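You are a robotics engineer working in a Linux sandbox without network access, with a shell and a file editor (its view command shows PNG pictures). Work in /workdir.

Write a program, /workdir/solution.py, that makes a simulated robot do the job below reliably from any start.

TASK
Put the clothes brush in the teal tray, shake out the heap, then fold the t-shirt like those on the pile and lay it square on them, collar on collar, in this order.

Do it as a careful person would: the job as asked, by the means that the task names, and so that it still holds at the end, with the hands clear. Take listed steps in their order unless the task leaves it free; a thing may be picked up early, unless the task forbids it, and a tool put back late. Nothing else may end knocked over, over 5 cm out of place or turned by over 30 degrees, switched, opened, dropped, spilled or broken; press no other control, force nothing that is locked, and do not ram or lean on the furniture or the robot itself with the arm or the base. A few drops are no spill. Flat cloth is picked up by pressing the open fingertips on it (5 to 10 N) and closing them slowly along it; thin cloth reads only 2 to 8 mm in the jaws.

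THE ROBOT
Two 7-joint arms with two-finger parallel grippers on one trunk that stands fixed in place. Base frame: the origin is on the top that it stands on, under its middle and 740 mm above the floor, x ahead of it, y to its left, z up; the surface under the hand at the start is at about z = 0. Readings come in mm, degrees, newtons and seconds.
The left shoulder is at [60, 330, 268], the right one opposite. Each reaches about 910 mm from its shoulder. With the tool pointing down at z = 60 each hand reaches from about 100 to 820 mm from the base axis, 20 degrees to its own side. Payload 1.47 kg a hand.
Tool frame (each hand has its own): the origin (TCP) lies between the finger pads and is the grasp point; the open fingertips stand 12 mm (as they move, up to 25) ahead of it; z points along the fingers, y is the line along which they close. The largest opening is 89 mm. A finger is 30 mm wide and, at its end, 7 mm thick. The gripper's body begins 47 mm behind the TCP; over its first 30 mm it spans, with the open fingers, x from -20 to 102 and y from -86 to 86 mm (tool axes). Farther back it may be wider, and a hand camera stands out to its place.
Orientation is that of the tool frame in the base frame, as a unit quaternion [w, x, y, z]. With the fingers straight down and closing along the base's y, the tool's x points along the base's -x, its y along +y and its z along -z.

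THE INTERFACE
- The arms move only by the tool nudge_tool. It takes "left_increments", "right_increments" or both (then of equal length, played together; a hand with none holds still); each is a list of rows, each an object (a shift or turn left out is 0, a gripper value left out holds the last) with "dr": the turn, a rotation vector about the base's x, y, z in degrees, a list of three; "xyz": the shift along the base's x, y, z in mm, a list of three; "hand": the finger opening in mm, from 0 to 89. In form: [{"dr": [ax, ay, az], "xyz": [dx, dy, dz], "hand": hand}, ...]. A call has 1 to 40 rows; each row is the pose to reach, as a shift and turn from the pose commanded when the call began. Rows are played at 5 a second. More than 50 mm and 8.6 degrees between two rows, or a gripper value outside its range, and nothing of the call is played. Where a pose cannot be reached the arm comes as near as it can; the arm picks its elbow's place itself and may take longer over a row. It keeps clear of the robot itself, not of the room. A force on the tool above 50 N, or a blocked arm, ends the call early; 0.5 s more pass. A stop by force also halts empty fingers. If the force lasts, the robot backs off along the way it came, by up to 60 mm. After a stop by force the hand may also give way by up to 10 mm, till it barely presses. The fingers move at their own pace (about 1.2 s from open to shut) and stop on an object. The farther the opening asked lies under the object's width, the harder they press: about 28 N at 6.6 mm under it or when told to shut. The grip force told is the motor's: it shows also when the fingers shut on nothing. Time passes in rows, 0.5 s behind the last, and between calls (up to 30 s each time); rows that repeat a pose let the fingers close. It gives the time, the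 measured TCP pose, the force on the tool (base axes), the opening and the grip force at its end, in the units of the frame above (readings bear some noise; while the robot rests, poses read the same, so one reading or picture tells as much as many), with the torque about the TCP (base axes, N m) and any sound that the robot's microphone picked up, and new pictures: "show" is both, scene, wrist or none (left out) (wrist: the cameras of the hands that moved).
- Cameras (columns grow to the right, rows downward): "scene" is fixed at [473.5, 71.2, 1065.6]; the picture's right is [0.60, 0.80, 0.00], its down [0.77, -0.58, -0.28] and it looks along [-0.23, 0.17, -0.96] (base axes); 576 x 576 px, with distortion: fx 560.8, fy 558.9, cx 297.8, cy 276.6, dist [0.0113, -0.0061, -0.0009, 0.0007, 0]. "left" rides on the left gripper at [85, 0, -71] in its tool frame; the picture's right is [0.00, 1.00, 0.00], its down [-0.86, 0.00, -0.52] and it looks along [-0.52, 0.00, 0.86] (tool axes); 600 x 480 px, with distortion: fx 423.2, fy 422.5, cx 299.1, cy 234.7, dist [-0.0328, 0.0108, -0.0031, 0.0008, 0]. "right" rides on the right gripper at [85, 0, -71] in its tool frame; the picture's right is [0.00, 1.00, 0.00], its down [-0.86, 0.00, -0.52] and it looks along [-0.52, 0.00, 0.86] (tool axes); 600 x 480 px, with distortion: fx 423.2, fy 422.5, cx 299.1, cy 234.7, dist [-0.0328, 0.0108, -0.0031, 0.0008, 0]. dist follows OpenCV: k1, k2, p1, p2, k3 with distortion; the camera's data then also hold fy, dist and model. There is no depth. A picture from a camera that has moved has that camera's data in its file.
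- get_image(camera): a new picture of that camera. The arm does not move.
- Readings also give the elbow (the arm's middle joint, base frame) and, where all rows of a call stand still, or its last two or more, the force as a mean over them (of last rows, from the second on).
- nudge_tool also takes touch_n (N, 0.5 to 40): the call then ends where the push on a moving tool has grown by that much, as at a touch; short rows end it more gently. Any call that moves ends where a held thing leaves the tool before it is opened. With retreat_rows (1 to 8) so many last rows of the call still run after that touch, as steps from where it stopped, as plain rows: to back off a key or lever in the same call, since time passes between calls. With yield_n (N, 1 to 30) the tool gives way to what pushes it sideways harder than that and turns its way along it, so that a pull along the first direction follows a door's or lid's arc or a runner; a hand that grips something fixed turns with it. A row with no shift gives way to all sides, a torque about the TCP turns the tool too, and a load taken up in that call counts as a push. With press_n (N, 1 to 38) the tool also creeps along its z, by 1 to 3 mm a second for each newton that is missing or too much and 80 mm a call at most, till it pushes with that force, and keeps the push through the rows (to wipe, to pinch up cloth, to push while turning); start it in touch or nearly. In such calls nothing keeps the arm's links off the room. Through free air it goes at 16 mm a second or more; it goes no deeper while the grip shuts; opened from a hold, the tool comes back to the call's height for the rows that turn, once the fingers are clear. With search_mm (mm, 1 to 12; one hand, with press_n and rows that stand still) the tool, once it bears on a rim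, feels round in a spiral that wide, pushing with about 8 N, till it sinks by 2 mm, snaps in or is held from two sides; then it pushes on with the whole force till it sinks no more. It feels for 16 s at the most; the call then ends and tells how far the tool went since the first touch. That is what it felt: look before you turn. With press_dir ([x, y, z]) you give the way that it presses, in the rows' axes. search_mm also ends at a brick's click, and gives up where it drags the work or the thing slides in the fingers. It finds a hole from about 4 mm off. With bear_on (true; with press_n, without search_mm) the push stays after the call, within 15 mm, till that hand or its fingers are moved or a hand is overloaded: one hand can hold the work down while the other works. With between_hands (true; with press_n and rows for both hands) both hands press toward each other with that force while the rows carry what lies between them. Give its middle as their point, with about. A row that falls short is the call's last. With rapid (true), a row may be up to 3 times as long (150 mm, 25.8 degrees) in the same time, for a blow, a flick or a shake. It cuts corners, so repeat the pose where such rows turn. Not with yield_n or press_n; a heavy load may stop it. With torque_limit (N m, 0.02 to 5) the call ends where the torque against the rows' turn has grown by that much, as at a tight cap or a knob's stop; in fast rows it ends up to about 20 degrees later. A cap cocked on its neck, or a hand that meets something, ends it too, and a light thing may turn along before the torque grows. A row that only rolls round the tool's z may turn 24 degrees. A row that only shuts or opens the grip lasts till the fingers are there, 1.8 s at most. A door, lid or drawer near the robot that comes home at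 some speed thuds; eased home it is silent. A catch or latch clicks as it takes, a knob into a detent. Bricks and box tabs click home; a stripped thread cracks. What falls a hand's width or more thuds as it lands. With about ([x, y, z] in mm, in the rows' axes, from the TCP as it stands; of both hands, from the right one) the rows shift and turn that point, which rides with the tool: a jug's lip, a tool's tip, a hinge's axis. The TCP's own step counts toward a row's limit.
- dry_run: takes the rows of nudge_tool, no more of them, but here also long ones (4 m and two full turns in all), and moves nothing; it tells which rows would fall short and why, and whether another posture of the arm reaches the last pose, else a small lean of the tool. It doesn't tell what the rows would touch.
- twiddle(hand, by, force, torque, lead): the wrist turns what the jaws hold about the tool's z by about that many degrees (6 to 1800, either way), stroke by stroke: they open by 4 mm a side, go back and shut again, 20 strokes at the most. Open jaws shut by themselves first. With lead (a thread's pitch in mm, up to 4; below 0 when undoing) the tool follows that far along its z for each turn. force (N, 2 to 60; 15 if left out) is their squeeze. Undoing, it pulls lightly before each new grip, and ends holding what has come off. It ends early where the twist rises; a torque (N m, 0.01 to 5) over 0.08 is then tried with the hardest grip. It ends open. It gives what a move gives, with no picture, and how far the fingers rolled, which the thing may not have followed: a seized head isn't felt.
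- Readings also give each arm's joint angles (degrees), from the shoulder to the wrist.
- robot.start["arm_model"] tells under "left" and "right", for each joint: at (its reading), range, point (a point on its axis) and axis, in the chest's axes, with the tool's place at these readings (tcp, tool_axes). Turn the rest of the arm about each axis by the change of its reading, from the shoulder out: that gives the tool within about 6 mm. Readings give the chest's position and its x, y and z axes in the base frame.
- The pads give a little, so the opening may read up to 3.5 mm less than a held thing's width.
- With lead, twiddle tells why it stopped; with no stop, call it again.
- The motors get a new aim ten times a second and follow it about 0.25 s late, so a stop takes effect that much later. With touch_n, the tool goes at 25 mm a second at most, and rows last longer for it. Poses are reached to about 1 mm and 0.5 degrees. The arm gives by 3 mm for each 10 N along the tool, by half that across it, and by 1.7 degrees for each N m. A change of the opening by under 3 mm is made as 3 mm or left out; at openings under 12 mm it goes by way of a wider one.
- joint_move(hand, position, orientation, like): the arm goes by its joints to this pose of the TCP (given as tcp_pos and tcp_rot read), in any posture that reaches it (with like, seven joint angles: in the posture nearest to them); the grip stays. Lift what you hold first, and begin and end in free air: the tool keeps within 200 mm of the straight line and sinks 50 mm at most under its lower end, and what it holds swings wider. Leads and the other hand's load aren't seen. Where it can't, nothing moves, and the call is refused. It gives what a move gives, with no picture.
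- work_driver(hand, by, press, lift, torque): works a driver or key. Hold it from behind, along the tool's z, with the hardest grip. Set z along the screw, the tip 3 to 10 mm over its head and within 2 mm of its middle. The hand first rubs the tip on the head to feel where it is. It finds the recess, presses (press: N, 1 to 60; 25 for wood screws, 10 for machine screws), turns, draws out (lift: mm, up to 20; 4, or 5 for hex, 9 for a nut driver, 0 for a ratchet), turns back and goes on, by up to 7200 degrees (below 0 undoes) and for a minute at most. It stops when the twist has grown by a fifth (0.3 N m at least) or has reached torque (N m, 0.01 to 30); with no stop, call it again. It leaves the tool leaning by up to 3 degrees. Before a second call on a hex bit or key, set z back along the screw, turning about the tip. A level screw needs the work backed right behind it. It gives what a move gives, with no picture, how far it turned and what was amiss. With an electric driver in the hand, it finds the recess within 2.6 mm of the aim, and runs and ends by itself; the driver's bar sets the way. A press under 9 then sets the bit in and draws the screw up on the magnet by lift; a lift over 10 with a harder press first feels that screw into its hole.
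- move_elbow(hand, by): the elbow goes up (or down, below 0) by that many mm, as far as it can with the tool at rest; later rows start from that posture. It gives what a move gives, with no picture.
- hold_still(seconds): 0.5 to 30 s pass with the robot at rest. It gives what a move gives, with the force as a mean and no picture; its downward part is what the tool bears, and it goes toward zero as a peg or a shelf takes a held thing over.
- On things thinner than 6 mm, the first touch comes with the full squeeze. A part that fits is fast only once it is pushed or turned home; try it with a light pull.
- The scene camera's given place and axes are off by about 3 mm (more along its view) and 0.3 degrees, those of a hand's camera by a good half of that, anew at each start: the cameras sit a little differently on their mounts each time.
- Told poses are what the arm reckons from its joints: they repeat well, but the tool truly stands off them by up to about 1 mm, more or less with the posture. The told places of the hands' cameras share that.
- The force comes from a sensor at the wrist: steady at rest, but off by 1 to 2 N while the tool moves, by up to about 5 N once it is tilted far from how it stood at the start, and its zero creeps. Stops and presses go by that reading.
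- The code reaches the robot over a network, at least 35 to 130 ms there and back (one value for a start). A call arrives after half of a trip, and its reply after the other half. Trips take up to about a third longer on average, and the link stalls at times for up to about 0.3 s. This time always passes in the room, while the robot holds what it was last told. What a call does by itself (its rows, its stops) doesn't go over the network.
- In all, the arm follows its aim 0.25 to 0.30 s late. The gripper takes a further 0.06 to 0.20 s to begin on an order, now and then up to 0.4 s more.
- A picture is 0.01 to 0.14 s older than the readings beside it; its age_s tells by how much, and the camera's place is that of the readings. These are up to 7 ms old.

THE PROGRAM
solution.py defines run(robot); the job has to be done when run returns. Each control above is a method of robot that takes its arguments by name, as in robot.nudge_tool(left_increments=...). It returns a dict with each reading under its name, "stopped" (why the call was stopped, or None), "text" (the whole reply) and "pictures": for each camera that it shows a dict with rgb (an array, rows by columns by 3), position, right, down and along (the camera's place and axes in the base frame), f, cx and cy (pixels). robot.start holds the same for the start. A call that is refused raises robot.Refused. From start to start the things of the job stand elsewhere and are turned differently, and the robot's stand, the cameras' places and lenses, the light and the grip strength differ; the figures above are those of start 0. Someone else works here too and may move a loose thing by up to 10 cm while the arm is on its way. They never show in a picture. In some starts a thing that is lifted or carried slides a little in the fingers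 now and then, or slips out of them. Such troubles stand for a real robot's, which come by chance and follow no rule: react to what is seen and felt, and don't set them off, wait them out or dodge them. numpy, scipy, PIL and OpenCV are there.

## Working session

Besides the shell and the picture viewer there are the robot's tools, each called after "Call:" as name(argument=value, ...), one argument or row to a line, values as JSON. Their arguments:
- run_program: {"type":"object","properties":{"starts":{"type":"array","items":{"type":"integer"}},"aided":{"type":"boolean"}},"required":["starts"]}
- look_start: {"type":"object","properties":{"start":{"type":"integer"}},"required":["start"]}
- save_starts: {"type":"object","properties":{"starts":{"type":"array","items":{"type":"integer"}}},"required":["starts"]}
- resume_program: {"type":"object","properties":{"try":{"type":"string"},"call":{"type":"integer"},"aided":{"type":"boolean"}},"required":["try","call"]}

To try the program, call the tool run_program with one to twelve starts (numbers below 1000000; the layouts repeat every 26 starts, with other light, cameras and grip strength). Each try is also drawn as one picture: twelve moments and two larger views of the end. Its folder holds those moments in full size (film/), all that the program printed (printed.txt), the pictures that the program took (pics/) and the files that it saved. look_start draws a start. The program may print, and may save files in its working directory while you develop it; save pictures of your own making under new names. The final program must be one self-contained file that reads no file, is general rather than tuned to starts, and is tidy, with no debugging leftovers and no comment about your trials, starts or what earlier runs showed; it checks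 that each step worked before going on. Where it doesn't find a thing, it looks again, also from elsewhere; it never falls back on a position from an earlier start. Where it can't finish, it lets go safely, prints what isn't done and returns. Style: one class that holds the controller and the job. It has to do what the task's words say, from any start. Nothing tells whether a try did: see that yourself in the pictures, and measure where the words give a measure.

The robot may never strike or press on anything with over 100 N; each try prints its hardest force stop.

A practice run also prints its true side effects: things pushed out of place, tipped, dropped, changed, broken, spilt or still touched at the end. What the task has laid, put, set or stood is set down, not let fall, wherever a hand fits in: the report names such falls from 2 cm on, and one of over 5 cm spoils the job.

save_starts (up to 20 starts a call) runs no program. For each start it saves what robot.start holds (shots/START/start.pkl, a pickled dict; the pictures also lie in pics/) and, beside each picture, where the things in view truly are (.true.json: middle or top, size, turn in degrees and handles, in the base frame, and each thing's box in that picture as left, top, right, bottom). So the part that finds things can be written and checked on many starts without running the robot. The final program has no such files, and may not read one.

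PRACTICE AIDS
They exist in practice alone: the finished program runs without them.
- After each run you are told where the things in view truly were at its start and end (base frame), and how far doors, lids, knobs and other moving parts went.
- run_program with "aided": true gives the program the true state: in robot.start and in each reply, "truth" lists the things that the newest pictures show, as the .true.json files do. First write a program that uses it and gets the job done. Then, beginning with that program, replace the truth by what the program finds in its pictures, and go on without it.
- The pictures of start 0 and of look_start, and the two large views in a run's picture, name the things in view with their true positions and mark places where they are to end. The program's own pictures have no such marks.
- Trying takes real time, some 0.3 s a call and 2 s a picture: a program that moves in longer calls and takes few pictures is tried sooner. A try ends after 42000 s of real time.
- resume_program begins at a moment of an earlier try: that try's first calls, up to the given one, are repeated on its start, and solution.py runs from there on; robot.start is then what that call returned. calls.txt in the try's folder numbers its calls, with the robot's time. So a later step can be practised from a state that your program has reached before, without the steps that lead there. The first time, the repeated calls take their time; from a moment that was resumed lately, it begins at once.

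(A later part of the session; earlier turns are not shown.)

```bash
cd /workdir && md5sum solution.py src_v8/final.py && wc -l solution.py && ls
```

```text
c1f4c8b33bf99dbc2da76c2eebdf17ef  solution.py
c1f4c8b33bf99dbc2da76c2eebdf17ef  src_v8/final.py
1097 solution.py
__pycache__
base.py
exp.py
exp005.py
fake.py
fv.py
kin.py
mk.sh
mkfinal.py
mock.py
pics
rd.py
runs
shots
solution.py
src
src_v1
src_v2
src_v3
src_v4
src_v5
src_v6
src_v7
src_v8
start0
sv.py
sv2.py
t1.py
t10.py
t11.py
t12.py
t13.py
t14.py
t15.py
t16.py
t17.py
t18.py
t19.py
t2.py
t20.py
t21.py
t22.py
t23.py
t24.py
t25.py
t26.py
t27.py
t28.py
t29.py
t3.py
t30.py
t31.py
t32.py
t4.py
t5.py
t6.py
t7.py
t8.py
t9.py
tf.py
tfit.py
tk.py
tm.py
tmp
tools.py
tv.py
```

```bash
cd /workdir && sed -n 1,420p solution.py
```

```text
"""Put the brush in its tray, shake out the t-shirt, fold it and lay it on the pile.

Lengths are in mm and angles in degrees, in the base frame. All seeing is done in top views: the
hand cameras' pictures, projected on a level plane and scaled so that the bare table reads white.
"""
import contextlib
import itertools
import re

import cv2
import numpy as np
from scipy.ndimage import map_coordinates
from scipy.spatial.transform import Rotation

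HANDS = ("left", "right")
OTHER = {"left": "right", "right": "left"}
SIDE = {"left": 1, "right": -1}
SHOULDER = {"left": np.array([60.0, 330.0, 268.0]), "right": np.array([60.0, -330.0, 268.0])}
OUTWARD = {"left": -90, "right": -270}                  # yaws that put each camera on its own side
ASIDE = {"left": (370, 420), "right": (370, -420)}      # where a hand waits

TIP = 24.5                          # the fingertips stand this far ahead of the TCP
PILE_TOP = 50

CELL = 2.0                          # size of a top view's pixel
CORNER = np.array([40.0, -440.0])   # place of a top view's first pixel
GRID = np.stack(np.meshgrid(np.arange(40, 680, CELL), np.arange(-440, 820, CELL)), -1)

# The flat shirt, as (up from the hem, to the left of its middle line).
HEM_CORNER, ARMPIT, CUFF, SHOULDER_END = np.array([(0, 172), (282, 176), (360, 270), (435, 149.0)])
MIRROR = np.array([1, -1])
HALF = np.array([(0, 0), HEM_CORNER, ARMPIT, (268, 208), CUFF, SHOULDER_END, (470, 68), (482, 56), (465, 25)])
SHIRT = np.vstack([HALF, HALF[::-1] * MIRROR])
PRINT = np.array([(272, -20), (272, 20), (300, 29), (340, 20), (382, 0), (340, -20), (300, -29)])
SEAMS = [np.array(seam) * (1, side) for side in (1, -1) for seam in (
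    [(18, 0), (18, 165)], [ARMPIT, (320, 150), (370, 143), SHOULDER_END], [(465, 72), (450, 45), (446, 0)])]
HEM_LINE, SIDE_LINE = np.array([(50, 172), HEM_CORNER, (0, 0)]), np.array([(20, 172), (260, 176)])
SHOULDER_LINE, CUFF_LINE = np.array([(420, 173), SHOULDER_END, (455, 103)]), np.array([(330, 250), CUFF, (378, 241)])
LOWER_BODY = np.array([(150, 174), HEM_CORNER, HEM_CORNER * MIRROR, (150, -174)])
COLLAR_LINE, COLLAR = np.array([SHOULDER_END, (465, 80)]), 476
SHIRT_AREA = 172000.0


# ---------------------------------------------------------------- geometry

def unit(v):
    return np.asarray(v, float) / max(np.linalg.norm(v), 1e-9)


def left_of(v):
    """The vector turned by a quarter turn, anticlockwise."""
    return np.array([-v[1], v[0]])


def heading(v):
    return np.degrees(np.arctan2(v[1], v[0]))


def direction(angle):
    return np.array([np.cos(np.radians(angle)), np.sin(np.radians(angle))])


def wrap(angle, period=360):
    return (angle + period / 2) % period - period / 2


def tilt(lean):
    """The turn that swings a downward tool toward the level vector lean, by its length."""
    return Rotation.from_rotvec([lean[1], -lean[0], 0], degrees=True)


def attitude(yaw, lean):
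    return tilt(lean) * Rotation.from_euler("yz", [180, yaw], degrees=True)


def bearing(hand, point):
    return heading(np.asarray(point[:2]) - SHOULDER[hand][:2])


def lean_to_reach(hand, point):
    """The least lean with which the hand gets to a point far from or close to its shoulder."""
    offset = np.asarray(point, float) - SHOULDER[hand]
    radius = np.hypot(*offset[:2])
    if radius < 220:
        return unit(offset[:2]) * (radius - 220) / 4.7
    angles = np.radians(np.arange(0, 91))
    along = radius * np.sin(angles) - offset[2] * np.cos(angles) - 247 - TIP
    across = np.abs(radius * np.cos(angles) + offset[2] * np.sin(angles)) - 76
    wrist = np.hypot(along, across)
    return unit(offset[:2]) * (np.argmax(wrist < 615) if wrist.min() < 615 else wrist.argmin())


def level_line(hand, point, wish):
    """The closing line nearest to wish on which both fingertips touch, however the hand must lean."""
    lean = lean_to_reach(hand, np.r_[point, 0])
    lines = (direction(heading(wish) + turn) for turn in sorted(range(-90, 91, 3), key=abs))
    return next(line for line in lines if abs(line @ lean) < 4)


def choose_yaws(points, closings, turn=0.0, ends=None, beside=None):
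    """Yaws for closing along these lines that suit the wrists and keep the cameras apart.

    The hands go on to the points ends, turning by turn on the way; beside is where an idle hand is.
    """
    ends = ends or points

    def cost(yaws):
        twists = [abs(yaws[h] + t - bearing(h, p[h]) + 180) for h in points
                  for p, t in ((points, 0), (ends, turn))]
        total = sum(twist + 20 * max(0, twist - 165) for twist in twists)
        if len(points) == 2:
            left, right = ([points[h] - k * direction(yaws[h]) for k in (0, 85)] for h in HANDS)
            gap = min(np.linalg.norm(a - b) for a in left for b in right)
            total += 100 * max(0, 125 - gap)
        elif beside is not None:
            total += sum(100 * max(0, 140 - np.linalg.norm(points[h] - 85 * direction(yaws[h]) - beside))
                         for h in points)
        return total

    options = [wrap(heading(closings[h]) - 90, 180) + np.arange(-540, 181, 180) for h in points]
    return min((dict(zip(points, yaws)) for yaws in itertools.product(*options)), key=cost)


def each(hands=HANDS, step=70, hold=0, **goal):
    """A leg with the same goal for these hands; a value may also be given per hand, as a dict."""
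    leg = {h: {k: v[h] if isinstance(v, dict) else v for k, v in goal.items()} for h in hands}
    return {**leg, "step": step, "hold": hold}


def pair(middle, angle, span):
    """Places of two hands, span apart about middle; angle points from the right to the left."""
    return {h: np.asarray(middle) + SIDE[h] * span / 2 * direction(angle) for h in HANDS}


def assignments(ends):
    """The ways to give an edge's two ends to the hands without crossing the arms."""
    ways = sorted((dict(zip(HANDS, order)) for order in (ends, ends[::-1])),
                  key=lambda way: way["right"][1] - way["left"][1])
    return [way for way in ways if abs(wrap(heading(way["left"] - way["right"]) - 90)) < 112
            and all(140 < np.linalg.norm(way[h] - SHOULDER[h][:2]) < 790
                    and np.linalg.norm(way[h] - SHOULDER[OTHER[h]][:2]) > 185 for h in HANDS)]


def airing_place(angle):
    """Where two hands hold the shirt up: toward the nearer hand's side, to keep the arms apart."""
    return np.array([400, -20 - 80 * np.cos(np.radians(angle))])


# ---------------------------------------------------------------- seeing

def project(picture, points):
    """Columns and rows at which the picture shows these points."""
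    rays = points - np.asarray(picture["position"], float)
    depth = np.maximum(rays @ np.asarray(picture["along"]), 1e-3)
    x = np.clip(rays @ np.asarray(picture["right"]) / depth, -2, 2)
    y = np.clip(rays @ np.asarray(picture["down"]) / depth, -2, 2)
    k1, k2, p1, p2, k3 = picture.get("dist", [0] * 5)
    r2 = x * x + y * y
    gain = 1 + r2 * (k1 + r2 * (k2 + r2 * k3))
    u = picture["f"] * (x * gain + 2 * p1 * x * y + p2 * (r2 + 2 * x * x)) + picture["cx"]
    v = picture.get("fy", picture["f"]) * (y * gain + p1 * (r2 + 2 * y * y) + 2 * p2 * x * y)
    return np.where(r2 < 2, u, -1), v + picture["cy"]


def top_view(pictures, height):
    """Log colours of the plane at this height, relative to the table; NaN where it is unseen."""
    points = np.dstack([GRID, np.full(GRID.shape[:2], height)])
    view = np.full(points.shape, np.nan, np.float32)
    nearest = np.full(GRID.shape[:2], np.inf)
    for picture in pictures:
        rows, columns = picture["rgb"].shape[:2]
        u, v = project(picture, points)
        seen = (u > 1) & (u < columns - 2) & (v > 1) & (v < rows - 2)
        seen &= (v < 0.6 * rows) | (abs(u - columns / 2) < columns / 6)   # above or between fingers
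        colours = np.log(4 + cv2.remap(np.asarray(picture["rgb"], np.float32), u.astype(np.float32),
                                       v.astype(np.float32), cv2.INTER_LINEAR))
        red, yellow = hues(colours)
        table = seen & (GRID[..., 0] < 590) & (abs(red + 0.05) < 0.14) & (abs(yellow - 0.08) < 0.18)
        colours -= np.median(colours[table], 0) if table.sum() > 200 else (4.55, 4.6, 4.53)
        distance = np.linalg.norm(GRID - picture["position"][:2], axis=-1)
        better = seen & (distance < nearest)
        view[better], nearest[better] = colours[better], distance[better]
    return view


def hues(view):
    """How much redder than green, and how much greener than blue, each pixel is."""
    smooth = cv2.GaussianBlur(view, (3, 3), 0)
    return smooth[..., 0] - smooth[..., 1], smooth[..., 1] - smooth[..., 2]


def morph(mask, operation, size):
    kernel = cv2.getStructuringElement(cv2.MORPH_ELLIPSE, (int(size / CELL) | 1,) * 2)
    return cv2.morphologyEx(mask.astype(np.uint8), operation, kernel) > 0


def blobs(mask):
    """The mask's connected parts with their holes filled, the largest first."""
    contours = cv2.findContours(mask.astype(np.uint8), cv2.RETR_EXTERNAL, cv2.CHAIN_APPROX_NONE)[0]
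    return [cv2.drawContours(np.zeros(mask.shape, np.uint8), [c], 0, 1, -1) > 0
            for c in sorted(contours, key=cv2.contourArea, reverse=True)[:6]]


def print_mask(view):
    red, yellow = hues(view)
    purple = (red > 0.1) & (yellow < 0.05) & (view[..., 1] < -0.3) & (GRID[..., 0] < 595)
    return morph(purple, cv2.MORPH_OPEN, 6)


def table_edge(view):
    """How far ahead the table ends."""
    bare = np.nan_to_num(view[..., 2], nan=-9) > -0.4
    ends = GRID[0, -1 - bare[:, ::-1].argmax(1), 0]
    ends = ends[bare.any(1) & (ends > 560) & (ends < 650)]
    return np.median(ends) if len(ends) else 560


def cloth_mask(view, pale=True):
    """Orange cloth with its print. Pale takes in what daylight bleaches, but also wood on the table."""
    red, yellow = hues(view)
    orange = (red > 0.3) & (red + yellow > 0.68)
    if pale:
        on_table = (GRID[..., 0] < table_edge(view) - 6) & (GRID[..., 1] > -365)
        orange |= (red > 0.22) & (red + yellow > 0.42) & on_table
    orange = morph(orange, cv2.MORPH_OPEN, 6)
    printed = morph(print_mask(view), cv2.MORPH_DILATE, 10) & morph(orange, cv2.MORPH_CLOSE, 90)
    return morph(orange | printed, cv2.MORPH_CLOSE, 6)


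def brush_mask(view):
    red, yellow = hues(view)
    wood = (red > 0.08) & (red < 0.38) & (yellow > 0.16) & (yellow < 0.55)
    return morph(wood & (GRID[..., 0] < 606), cv2.MORPH_OPEN, 14)


def tray_mask(view):
    red, yellow = hues(view)
    return morph((red < -0.35) & (yellow < 0.04), cv2.MORPH_OPEN, 6)


def sample(image, points):
    """The image's values at these places of the plane."""
    cells = (np.asarray(points) - CORNER) / CELL
    return map_coordinates(image.astype(np.float32), [cells[..., 1], cells[..., 0]], order=1)


def rectangle(mask):
    """The smallest rectangle round a mask: middle, long axis, length and width."""
    box = cv2.boxPoints(cv2.minAreaRect(GRID[mask].astype(np.float32))).astype(float)
    short, long = sorted((box[1] - box[0], box[2] - box[1]), key=np.linalg.norm)
    return {"middle": box.mean(0), "axis": unit(long), "length": np.linalg.norm(long) + CELL,
            "width": np.linalg.norm(short) + CELL}


def find_rectangle(mask, lengths, widths):
    """The largest well filled part of the mask with a length and a width in these ranges."""
    for blob in blobs(mask):
        box = rectangle(blob)
        if (lengths[0] < box["length"] < lengths[1] and widths[0] < box["width"] < widths[1]
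                and blob.sum() * CELL ** 2 > 0.7 * box["length"] * box["width"]):
            return box
    return None


def see_brush(pictures, base=0):
    return find_rectangle(brush_mask(top_view(pictures, base + 28)), (92, 135), (24, 54))


def see_tray(pictures):
    return find_rectangle(tray_mask(top_view(pictures, 18)), (148, 180), (64, 92))


def lies_in(brush, tray):
    if not brush:
        return False
    along, across = abs(in_frame((tray["middle"], tray["axis"]), brush["middle"]))
    return along < 28 and across < 22 and abs(brush["axis"] @ tray["axis"]) > 0.94


def print_middle(view, mask):
    """The middle of the picture printed on this cloth; NaN if none shows."""
    parts = blobs(print_mask(view) & mask)
    return GRID[parts[0]].mean(0) if parts and parts[0].sum() > 300 else np.full(2, np.nan)


def see_pile(pictures):
    """The pile's rectangle, with its axis pointing from the collar to the fold, and its print's place."""
    mask = morph(cloth_mask(top_view(pictures, PILE_TOP - 8), False) & (GRID[..., 1] > 230), cv2.MORPH_OPEN, 30)
    pile = find_rectangle(mask, (205, 290), (185, 260))
    if pile:
        if abs(pile["axis"][1]) > abs(pile["axis"][0]):
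            pile.update(axis=left_of(pile["axis"]), length=pile["width"], width=pile["length"])
        pile["axis"] = pile["axis"] * np.sign(pile["axis"][0])
        pile.update(frame=(pile["middle"], pile["axis"]), print=print_middle(top_view(pictures, PILE_TOP), mask))
    return pile


def outline(mask):
    """The mask's edge, anticlockwise, as points 3 mm apart."""
    contours = cv2.findContours(mask.astype(np.uint8), cv2.RETR_EXTERNAL, cv2.CHAIN_APPROX_NONE)[0]
    contour = max(contours, key=len)
    points = CORNER + CELL * contour[::1 if cv2.contourArea(contour, True) > 0 else -1, 0]
    points = np.mean([np.roll(points, k, 0) for k in (-1, 0, 1)], 0)
    points = np.vstack([points, points[:1]])
    way = np.r_[0, np.cumsum(np.linalg.norm(np.diff(points, axis=0), axis=1))]
    return np.stack([np.interp(np.arange(0, way[-1], 3), way, points[:, k]) for k in (0, 1)], 1)


def free_corner(mask):
    """The corner of the cloth that stands out most from it, if possible in the middle of the work place."""
    edge, cloth = outline(mask), GRID[mask]
    crowding = np.array([(np.linalg.norm(cloth - point, axis=1) < 60).sum() for point in edge])
    handy = (abs(edge[:, 0] - 380) < 205) & (abs(edge[:, 1]) < 270)
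    return edge[np.argmin(crowding + len(cloth) * ~handy)]


def grip_point(mask, point, radius=32):
    """A place on the table just inside the cloth at this point of its edge."""
    cloth = GRID[mask & (GRID[..., 0] < 598)]
    nearest = cloth[np.linalg.norm(cloth - point, axis=1).argmin()]
    return cloth[np.linalg.norm(cloth - nearest, axis=1) < radius].mean(0)


def in_frame(frame, points):
    """Points as (up the shirt from its hem, to the left of its middle line)."""
    origin, up = frame
    return (np.asarray(points) - origin) @ np.array([up, left_of(up)]).T


def from_frame(frame, along, across):
    origin, up = frame
    return origin + np.multiply.outer(along, up) + np.multiply.outer(across, left_of(up))


def profile(cloth, axis, stations, half=6):
    """The cloth's lowest and highest other coordinate at these stations of one axis."""
    slices = [cloth[abs(cloth[:, axis] - station) < half, 1 - axis] for station in stations]
    return np.array([(s.min(), s.max()) if len(s) else (np.nan, np.nan) for s in slices])


def outermost(mask, frame, side, low, high):
    """The point of the cloth that lies farthest to one side, between two heights of the shirt."""
    cloth = in_frame(frame, GRID[mask])
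    return from_frame(frame, *cloth[(side * cloth[:, 1] + 1000 * (cloth[:, 0] > low) * (cloth[:, 0] < high)).argmax()])


def creases(view, mask):
    """The strength of dark lines, seams and folds, on the cloth."""
    shade = cv2.GaussianBlur(np.nan_to_num(view[..., :2].mean(-1)), (0, 0), 0.8)
    valleys = cv2.morphologyEx(shade, cv2.MORPH_BLACKHAT, np.ones((7, 7), np.uint8))
    return valleys * morph(mask & ~morph(print_mask(view), cv2.MORPH_DILATE, 12), cv2.MORPH_ERODE, 12)


def match_shirt(view, mask):
    """The frame in which a flat shirt best explains the cloth's outline, seams and print."""
    step = 3
    clues = [mask, ~mask, morph(mask, cv2.MORPH_GRADIENT, 6) & (GRID[..., 0] < table_edge(view)),
             print_mask(view) & mask, np.clip(creases(view, mask) - 0.05, 0, 0.1)]
    clues = [cv2.blur(clue.astype(np.float32), (step, step))[:400:step, ::step] for clue in clues]

    def drawn(frame, lines, blur=0.0):
        image = np.zeros((121, 121), np.float32)
        lines = [np.round(16 * (from_frame(frame, *line.T) / (step * CELL) + 60)).astype(np.int32) for line in lines]
        if blur:
            return cv2.GaussianBlur(cv2.polylines(image, lines, False, 1, shift=4), (0, 0), blur)
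        return cv2.fillPoly(image, lines, 1, shift=4)

    def fit(angle):
        frame = (-270 * direction(angle), direction(angle))
        whole, body = drawn(frame, [SHIRT]), drawn(frame, [np.clip(SHIRT, (0, -172), (500, 172))])
        weights = [whole, -0.1 * whole - 0.2 * body, 18 * drawn(frame, [SHIRT], 1.2),
                   25 * drawn(frame, [PRINT]), 120 * drawn(frame, SEAMS, 1.0)]
        score = sum(cv2.filter2D(clue, -1, weight, borderType=cv2.BORDER_CONSTANT)
                    for clue, weight in zip(clues, weights))
        row, column = np.unravel_index(score.argmax(), score.shape)
        return score.max(), angle, (GRID[row * step, column * step] + frame[0], frame[1])

    rough = sorted(map(fit, range(0, 360, 6)), key=lambda found: -found[0])[:3]
    fine = (fit(found[1] + turn) for found in rough for turn in (-3, -1.5, 0, 1.5, 3))
    return refine(mask, max(fine, key=lambda found: found[0])[2])


def dotted(line):
    """Points about 8 mm apart along a line."""
    return np.vstack([np.linspace(a, b, int(np.linalg.norm(b - a) / 8) + 2) for a, b in zip(line, line[1:])])


def refine(mask, frame, line=SHIRT, capture=9):
    """The frame, shifted and turned to fit a line of the flat shirt to the outline near it."""
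    edge, model = outline(mask), dotted(line)
    for limit in np.maximum(capture - 2 * np.arange(30), 9):
        gaps = np.linalg.norm(from_frame(frame, *model.T)[:, None] - edge, axis=-1)
        near = (gaps.min(1) < limit) & (edge[gaps.argmin(1), 0] < 600)
        if near.sum() < 50:
            break
        ours, seen = model[near], edge[gaps.argmin(1)[near]]
        spread = (ours - ours.mean(0)).T @ (seen - seen.mean(0))
        up = unit([spread[0, 0] + spread[1, 1], spread[0, 1] - spread[1, 0]])
        frame = (from_frame((seen.mean(0), up), *-ours.mean(0)), up)
    return frame


def misfit(mask, frame, lines, sides=(1, -1)):
    """How far the cloth's outline lies, nearly everywhere, from these lines of the flat shirt's."""
    edge = outline(mask)
    dots = [from_frame(frame, *(dotted(line) * (1, side)).T) for line in lines for side in sides]
    dots = [np.minimum(points, (max(edge[:, 0].max(), 600), np.inf)) for points in dots]   # cloth may hang over
    return max(np.percentile(np.linalg.norm(points[:, None] - edge, axis=-1).min(1), 90) for points in dots)


def clear_edges(mask, frame):
    """The shirt's edges that two hands could hold: how doubtful each is, its name and its ends."""
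    def ends(where, *points):
        return [from_frame(where, *point + 12 * unit(point - (240, 0))) for point in points]

    skewed = refine(mask, frame, LOWER_BODY, 45)
    edges = [(2 * misfit(mask, where, [HEM_LINE]) + extra, "hem", ends(where, HEM_CORNER, HEM_CORNER * MIRROR))
             for where, extra in ((frame, -16), (skewed, -4))]
    edges.append((8 + misfit(mask, frame, [SHOULDER_LINE]), "shoulders",
                  ends(frame, SHOULDER_END, SHOULDER_END * MIRROR)))
```

```bash
cd /workdir && sed -n 420,780p solution.py
```

```text
                  ends(frame, SHOULDER_END, SHOULDER_END * MIRROR)))
    for side in (1, -1):
        for doubt, line, end in ((35, CUFF_LINE, CUFF), (45, SHOULDER_LINE, SHOULDER_END)):
            edges.append((doubt + misfit(mask, frame, [SIDE_LINE, line], [side]), "side",
                          ends(frame, HEM_CORNER * (1, side), end * (1, side))))
    return edges


def shows_front(view, mask, frame):
    along, across = np.moveaxis(in_frame(frame, GRID), -1, 0)
    return (print_mask(view) & mask & (abs(along - 320) < 75) & (abs(across) < 50)).sum() > 40


def creased(view, mask, frame, low, high, half):
    """The percentage of creases in this part of the cloth."""
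    along, across = np.moveaxis(in_frame(frame, GRID), -1, 0)
    part = (along > low) & (along < high) & (abs(across) < half)
    return 100 * (creases(view, mask)[part] > 0.15).sum() / max(part.sum(), 1)


def lies_open(view, mask, frame, patience):
    """Whether the shirt lies flat and straight before the robot, hem first, with its sleeves beside it."""
    return (frame[1][0] > 0.985 and -50 < frame[0][1] < 25
            and misfit(mask, frame, [HEM_LINE, SIDE_LINE]) < 15 * patience
            and misfit(mask, frame, [COLLAR_LINE]) < 20 * patience
            and min(sleeve_reach(mask, frame, side) for side in (1, -1)) > 235 - 40 * patience
            and creased(view, mask, frame, 30, 430, 135) < 1.2 * patience
            and creased(view, mask, frame, 0, 80, 172) < 2 * patience)


def sleeve_reach(mask, frame, side):
    return side * in_frame(frame, outermost(mask, frame, side, 280, 440))[1]


def turned_cuffs(view, mask, frame):
    """For each hand on whose side the cuff is turned back: whether it shows on top of the sleeve."""
    along, across = np.moveaxis(in_frame(frame, GRID), -1, 0)
    lines, band = creases(view, mask) > 0.07, morph(mask, cv2.MORPH_ERODE, 20) & (abs(along - 345) < 35)
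    sleeves = {h: band & (SIDE[h] * across > 162) for h in HANDS if sleeve_reach(mask, frame, SIDE[h]) < 242}
    return {h: lines[sleeve].sum() > 0.09 * sleeve.sum() for h, sleeve in sleeves.items()}


# ---------------------------------------------------------------- the robot and its job

class ShirtFolder:
    """Moves the arms and does the job. A step that fails raises RuntimeError."""

    ROUNDS = 16                       # the most regrasps to get the shirt open
    ATTEMPTS = 4                      # how often the folding is begun at the most
    LAST_CALL = 700                   # the folding is not begun anew after so many seconds

    def __init__(self, robot):
        self.robot = robot
        self.reading = robot.start
        self.aim = {h: self.pose(h) for h in HANDS}
        self.unloaded = {h: np.zeros(3) for h in HANDS}
        self.pile = None
        self.shaken = False
        self.stacked = False          # whether the shirt has been taken over the pile
        self.leeway = 0               # mm added to the limits of the checks; grows with each attempt

    # ------------------------------------------------------------ moving

    def pose(self, hand):
        """The measured pose, in the form of an aim: x, y, z of the fingertips, yaw, lean x, lean y."""
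        w, x, y, z = self.reading[hand + "_tcp_rot"]
        turn = Rotation.from_quat([x, y, z, w])
        fingers = turn.apply([0, 0, 1.0])
        tips = self.reading[hand + "_tcp_pos"] + TIP * fingers
        lean = unit(fingers[:2]) * np.degrees(np.arctan2(np.hypot(*fingers[:2]), -fingers[2]))
        yaw = heading((tilt(lean).inv() * turn).apply([-1.0, 0, 0]))
        middle = bearing(hand, tips) - 180
        return np.r_[tips, middle + wrap(yaw - middle), lean]

    def force(self, hand):
        return np.array(self.reading[hand + "_force"]) - self.unloaded[hand]

    def holds_cloth(self, hand):
        return 1.2 < self.reading[hand + "_opening"] < 24

    def path(self, legs, most_turn):
        """The rows of these legs: per hand that moves, a list of (aim, opening or None)."""
        hands = [h for h in HANDS if any(h in leg for leg in legs)]
        now = {h: self.aim[h] for h in hands}
        rows = {h: [] for h in hands}
        for leg in legs:
            goals, count = {}, 1
            for hand in hands:
                wish, goal = leg.get(hand, {}), now[hand].copy()
                goal[:2] = wish.get("at", goal[:2])
                goal[2] = wish.get("z", goal[2])
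                if "at" in wish or "z" in wish:
                    middle = bearing(hand, goal) - 180
                    goal[3] = np.clip(wish.get("yaw", goal[3]), middle - 170, middle + 170)
                    goal[4:] = lean_to_reach(hand, goal[:3]) + wish.get("lean", 0)
                change = goal - now[hand]
                count = max(count, np.linalg.norm(change[:3]) / leg.get("step", 70),
                            np.linalg.norm(change[3:]) / most_turn)
                goals[hand] = goal
            count = int(np.ceil(count))
            for hand in hands:
                way = np.linspace(now[hand], goals[hand], count + 1)[1:]
                rows[hand] += zip([*way, *[goals[hand]] * leg.get("hold", 0)],
                                  itertools.chain([leg.get(hand, {}).get("opening")], itertools.repeat(None)))
            now = goals
        return rows

    def increments(self, hand, rows):
        """These rows as the robot takes them: shifts and turns of the TCP from the present aim."""
        start = attitude(self.aim[hand][3], self.aim[hand][4:])
        origin = self.aim[hand][:3] - start.apply([0, 0, TIP])
        increments, turn = [], np.zeros(3)
        for aim, opening in rows:
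            goal = attitude(aim[3], aim[4:])
            least = (goal * start.inv()).as_rotvec(degrees=True)
            turn = min(least, least - 360 * unit(least), key=lambda way: np.linalg.norm(way - turn))
            increments.append({"xyz": (aim[:3] - goal.apply([0, 0, TIP]) - origin).tolist(), "dr": turn.tolist(),
                               **({} if opening is None else {"hand": float(opening)})})
        return increments

    def move(self, *legs, show="none", touch=None, most=12):
        """Play legs one after the other, most rows a call; with touch, return whether a touch ended them.

        A leg maps a hand to its goal (at, z, yaw, lean, opening; what is left out stays) and may
        give step (mm a row) and hold (rows to wait at its end).
        """
        rows = self.path(legs, 6 if touch else 18)
        options = {"touch_n": touch} if touch else {"rapid": True}
        while left := min(map(len, rows.values()), default=0):
            count = int(np.ceil(left / np.ceil(left / most)))
            options.update({h + "_increments": self.increments(h, rows[h][:count]) for h in rows})
            try:
                self.reading = self.robot.nudge_tool(show=show if count == left else "none", **options)
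            except self.robot.Refused as refusal:
                self.reading = self.robot.hold_still(seconds=0.5)
                self.aim.update({h: self.pose(h) for h in rows})
                raise RuntimeError(f"a move was refused: {refusal}") from None
            short = re.search(r"out of reach.*?row (\d+)", self.reading["text"])
            count = np.clip(int(short[1]), 1, count) if short else count
            off = max(np.linalg.norm(self.pose(h)[:3] - rows[h][count - 1][0][:3]) for h in rows)
            ended = self.reading["stopped"] or (off > 30 and "out of reach")
            self.aim.update({h: self.pose(h) if ended or short else rows[h][count - 1][0] for h in rows})
            if ended and touch:
                return True
            if ended:
                raise RuntimeError(f"a move ended early: {ended}")
            rows = {h: rows[h][count:] for h in rows}
        return False

    def can_reach(self, *legs):
        """Whether the arms could play these legs; nothing moves."""
        rows = self.path([{**leg, "step": 150, "hold": 0} for leg in legs], 30)
        reply = self.robot.dry_run(**{h + "_increments": self.increments(h, rows[h][:40]) for h in rows})
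        return "fall short" not in reply["text"]

    def swing(self, hand, aim):
        """Take a hand to this aim by its joints, into the posture with the elbow straight up."""
        turn = attitude(aim[3], aim[4:])
        toward = -SIDE[hand] * bearing(hand, aim)
        posture = np.array([toward, -15, 0, 105, 0, 90, toward + SIDE[hand] * (aim[3] + 180)])
        with contextlib.suppress(self.robot.Refused):
            self.reading = self.robot.joint_move(hand=hand, position=(aim[:3] - turn.apply([0, 0, TIP])).tolist(),
                                                 orientation=np.roll(turn.as_quat(), 1).tolist(), like=posture.tolist())
        self.aim[hand] = self.pose(hand)

    def untwist(self, most=180):
        """Undo the twist that the upper arms gather as they move, unless it is more than most."""
        for hand in HANDS:
            twist = self.reading[hand + "_joint angles"][2]
            if not -38 < twist < 56 and abs(twist) < most:
                self.swing(hand, self.aim[hand])

    def watch(self, places, z=490, yaws=OUTWARD, opening=89):
        """Take the hands' cameras to these places and return their pictures."""
        rise = {h: max(self.aim[h][2], 130) for h in places}
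        self.move(each(places, 100, z=rise), each(places, 110, 2, at=places, z=z, yaw=yaws, opening=opening),
                  show="wrist")
        for hand in places:
            self.aim[hand] = self.pose(hand)
            self.unloaded[hand] = np.array(self.reading[hand + "_force"])
        return [self.reading["pictures"][h] for h in places]

    def stand_aside(self, hands):
        """Open these hands and take them to their own sides; by the joints, if the straight way is barred."""
        try:
            self.move(each(hands, 30, z={h: self.aim[h][2] + 8 for h in hands}, opening=60, hold=2))
            self.watch({h: ASIDE[h] for h in hands}, 380)
        except RuntimeError:
            for hand in hands * 2:
                self.swing(hand, np.r_[ASIDE[hand], 380, OUTWARD[hand], 0, 0])

    # ------------------------------------------------------------ the brush

    def search(self, what, finder, order):
        """Look along the table from several places until finder finds the thing."""
        for x, y in itertools.product((400, 490, 310), order):
            found = finder(self.watch({"left" if y > 0 else "right": (x, y)}, 450))
            if found:
                return found
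        raise RuntimeError(f"the {what} is nowhere to be seen")

    def support(self, point):
        """The height of what a thing at this point lies on."""
        along, across = abs(in_frame(self.pile["frame"], point))
        return PILE_TOP if along < self.pile["length"] / 2 and across < self.pile["width"] / 2 else 0

    def find_pile(self):
        self.pile = self.search("pile", see_pile, (545, 620, 470))

    def holds_brush(self):
        return 28 < self.reading["left_opening"] < 42

    def pick_brush(self):
        brush = self.search("brush", see_brush, (420, 270, 680, -300))
        base = self.support(brush["middle"])
        for z in (150, 125, 125):
            yaw = wrap(heading(brush["axis"]), 180) - 180
            closer = see_brush(self.watch({"left": brush["middle"]}, base + z, yaw, 70), base)
            if not closer:
                raise RuntimeError("the brush has moved")
            brush, shift = closer, np.linalg.norm(closer["middle"] - brush["middle"])
            if shift < 12:
                break
        yaw = wrap(heading(brush["axis"]), 180) - 180
        self.move(each(["left"], at=brush["middle"], yaw=yaw, z=base + 85), each(["left"], 25, z=base + 42))
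        if self.move(each(["left"], 10, z=base + 13), touch=5):
            raise RuntimeError("the fingers met something above the brush")
        self.move(each(["left"], opening=25))
        if not self.holds_brush():
            self.move(each(["left"], opening=60))
            raise RuntimeError("the brush is not in the fingers")
        self.move(each(["left"], 40, z=base + 110))

    def set_brush_down(self, tray):
        for _ in range(3):
            yaw = wrap(heading(tray["axis"]), 180) - 180
            beside = tray["middle"] - 45 * direction(yaw) + 125 * left_of(direction(yaw))
            tray = see_tray(self.watch({"left": beside}, 230, yaw, None)) or tray
            yaw = wrap(heading(tray["axis"]), 180) - 180
            self.move(each(["left"], at=tray["middle"], yaw=yaw, z=100), each(["left"], 25, z=46))
            self.move(each(["left"], 8, z=17.5), touch=5)
            if self.aim["left"][2] < 25:
                break
        self.move(each(["left"], opening=46), each(["left"], 30, z=60))

    def put_brush_away(self):
        self.watch({"right": (370, -300)})
        self.find_pile()
        tray = None
        for _ in range(12):
            with contextlib.suppress(RuntimeError):
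                if not (tray and self.holds_brush()):
                    tray = self.search("tray", see_tray, (680, 760, 590))
                    if lies_in(see_brush([self.reading["pictures"]["left"]], 4), tray):
                        return
                    self.pick_brush()
                self.set_brush_down(tray)
        if self.holds_brush():
            self.move(each(["left"], 20, z=13), touch=5)
        raise RuntimeError("the brush does not lie in the tray")

    # ------------------------------------------------------------ handling cloth

    def look(self):
        """A top view of the work place and the shirt's mask in it."""
        for x in (370, 440, 300):
            view = top_view(self.watch({"left": (x, 260), "right": (x, -300)}), 5)
            self.untwist()
            parts = blobs(cloth_mask(view) & (GRID[..., 1] < self.pile["middle"][1] - 140))
            if parts and parts[0].sum() * CELL ** 2 > 0.06 * SHIRT_AREA:
                return view, parts[0]
        raise RuntimeError("the t-shirt is nowhere to be seen")

    def feel_down(self, hands, force, floor):
        """Lower these hands until they touch; return the heights at which they press with this force."""
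        for _ in range(6):
            loose = [h for h in hands if self.force(h)[2] < 2 and self.aim[h][2] > floor]
            if loose:
                self.move(each(loose, z={h: self.aim[h][2] - 3.5 for h in loose}))
        return {h: self.aim[h][2] + np.clip(0.3 * (self.force(h)[2] - force), -1.5, 8) for h in hands}

    @staticmethod
    def approach(held, lines, yaws, top=3, opening=40):
        """The legs that set the open fingers on cloth this high, one of them on the point held."""
        middles = {h: held[h] - opening / 2 * lines[h] for h in held}
        return [each(held, 100, at=middles, z=top + 110, yaw=yaws, opening=opening),
                each(held, 40, z=top + 32), each(held, 16, z=top), each(held, z=top - 3)]

    def pinch(self, held, lines, yaws, top=3, opening=40):
        """Pinch flat cloth: both fingertips press on it, then one slides up to the other along the line."""
        for _ in range(2):
            self.move(*self.approach(held, lines, yaws, top, opening))
            heights = self.feel_down(held, 5, top - 20)
            self.move(each(held, z=heights), each(held, 7.5, 2, at=held, opening=0))
            held = {h: held[h] + 10 * lines[h] for h in held if not self.holds_cloth(h)}
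            if not held:
                return
        raise RuntimeError("the fingers caught no cloth")

    def pinch_corner(self, hand, point, outward, top=3):
        """Pinch a corner or a tail of the heap across its width, and lift it a little."""
        lines = {hand: level_line(hand, point, left_of(outward))}
        held = {hand: point + 22 * lines[hand]}
        self.pinch(held, lines, choose_yaws(held, lines, beside=self.aim[OTHER[hand]][:2]), top, 44)
        self.move(each([hand], 40, z=top + 110))
        self.check_hold([hand])

    def check_hold(self, hands=HANDS):
        if not all(map(self.holds_cloth, hands)):
            raise RuntimeError("the cloth is not in the fingers")

    def release(self, onward, hands=HANDS, stroke=45, rise=0):
        """Open the fingers while going onward, and stroke the cloth's edge flat with them."""
        def leg(step, way, up, **more):
            return each(hands, step, at={h: self.aim[h][:2] + way * np.asarray(onward) for h in hands},
                        z={h: self.aim[h][2] + up for h in hands}, **more)

        self.check_hold(hands)
        self.move(leg(7, 20, 0, opening=40), leg(13, stroke, rise), leg(35, stroke, 65))

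    def let_go(self):
        """Lay down on the mat whatever cloth the hands hold up, and take them out of the way."""
        holding = [h for h in HANDS if self.holds_cloth(h) and self.aim[h][2] > 45]
        self.stand_aside([h for h in HANDS if h not in holding])
        if holding:
            span = min(np.linalg.norm(self.aim["left"][:2] - self.aim["right"][:2]), 500) * (len(holding) - 1)
            with contextlib.suppress(RuntimeError):
                self.move(each(holding, z=480), each(holding, at=pair((480, -20), 90, span)),
                          each(holding, 50, at=pair((290, -20), 90, span), z=15))
            self.stand_aside(holding)

    # ------------------------------------------------------------ shaking out and spreading

    def hang_and_catch(self, hand):
        """Shake what one hand holds, trail it over the mat and pinch its far end with the other."""
        other, side = OTHER[hand], SIDE[hand]
        self.move(each(z={h: max(self.aim[h][2], 200) for h in HANDS}, opening={hand: None, other: 89}),
                  {hand: dict(at=(390, -side * 60), z=640, yaw=OUTWARD[hand]), "step": 80,
                   other: dict(at=(370, -side * 440), z=380, yaw=OUTWARD[other])})
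        shake = [each([hand], 140, z=z) for z in (550, 640, 550, 640)]
        for size in (1, 0.55):        # what hangs short is trailed on a shorter and lower way
            self.move(*shake, each([hand], 50, at=(390, -20 - side * (430 * size - 300)), z=595 * size),
                      each([hand], 55, at=(390, -20 - side * (220 * size - 300)), z=350 * size),
                      {hand: dict(at=(390, -20 + side * 300), z=190 * size ** 2), "step": 55,
                       other: dict(at=(370, -20 - side * 230), z=395)}, show="wrist", most=20)
            self.check_hold([hand])
            holder = self.aim[hand][:2]
            view = top_view([self.reading["pictures"][other]], 6)
            parts = blobs(cloth_mask(view) & (side * GRID[..., 1] < side * holder[1] - 90))
            if parts:
                cloth = GRID[parts[0]]
                point = grip_point(parts[0], cloth[np.linalg.norm(cloth - holder, axis=1).argmax()])
                if np.linalg.norm(point - holder) > 200 * size ** 0.3:
                    return self.pinch_corner(other, point, point - holder)
            shake = [each([hand], z=330)]
        raise RuntimeError("no end of the t-shirt lies on the table")

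    def shake_out(self, mask):
        """Lift the heap by a corner, shake it, work round to holding two far ends, and lay it down."""
        corner = free_corner(mask)
        hand, point = "right" if corner[1] < 120 else "left", grip_point(mask, corner)
```

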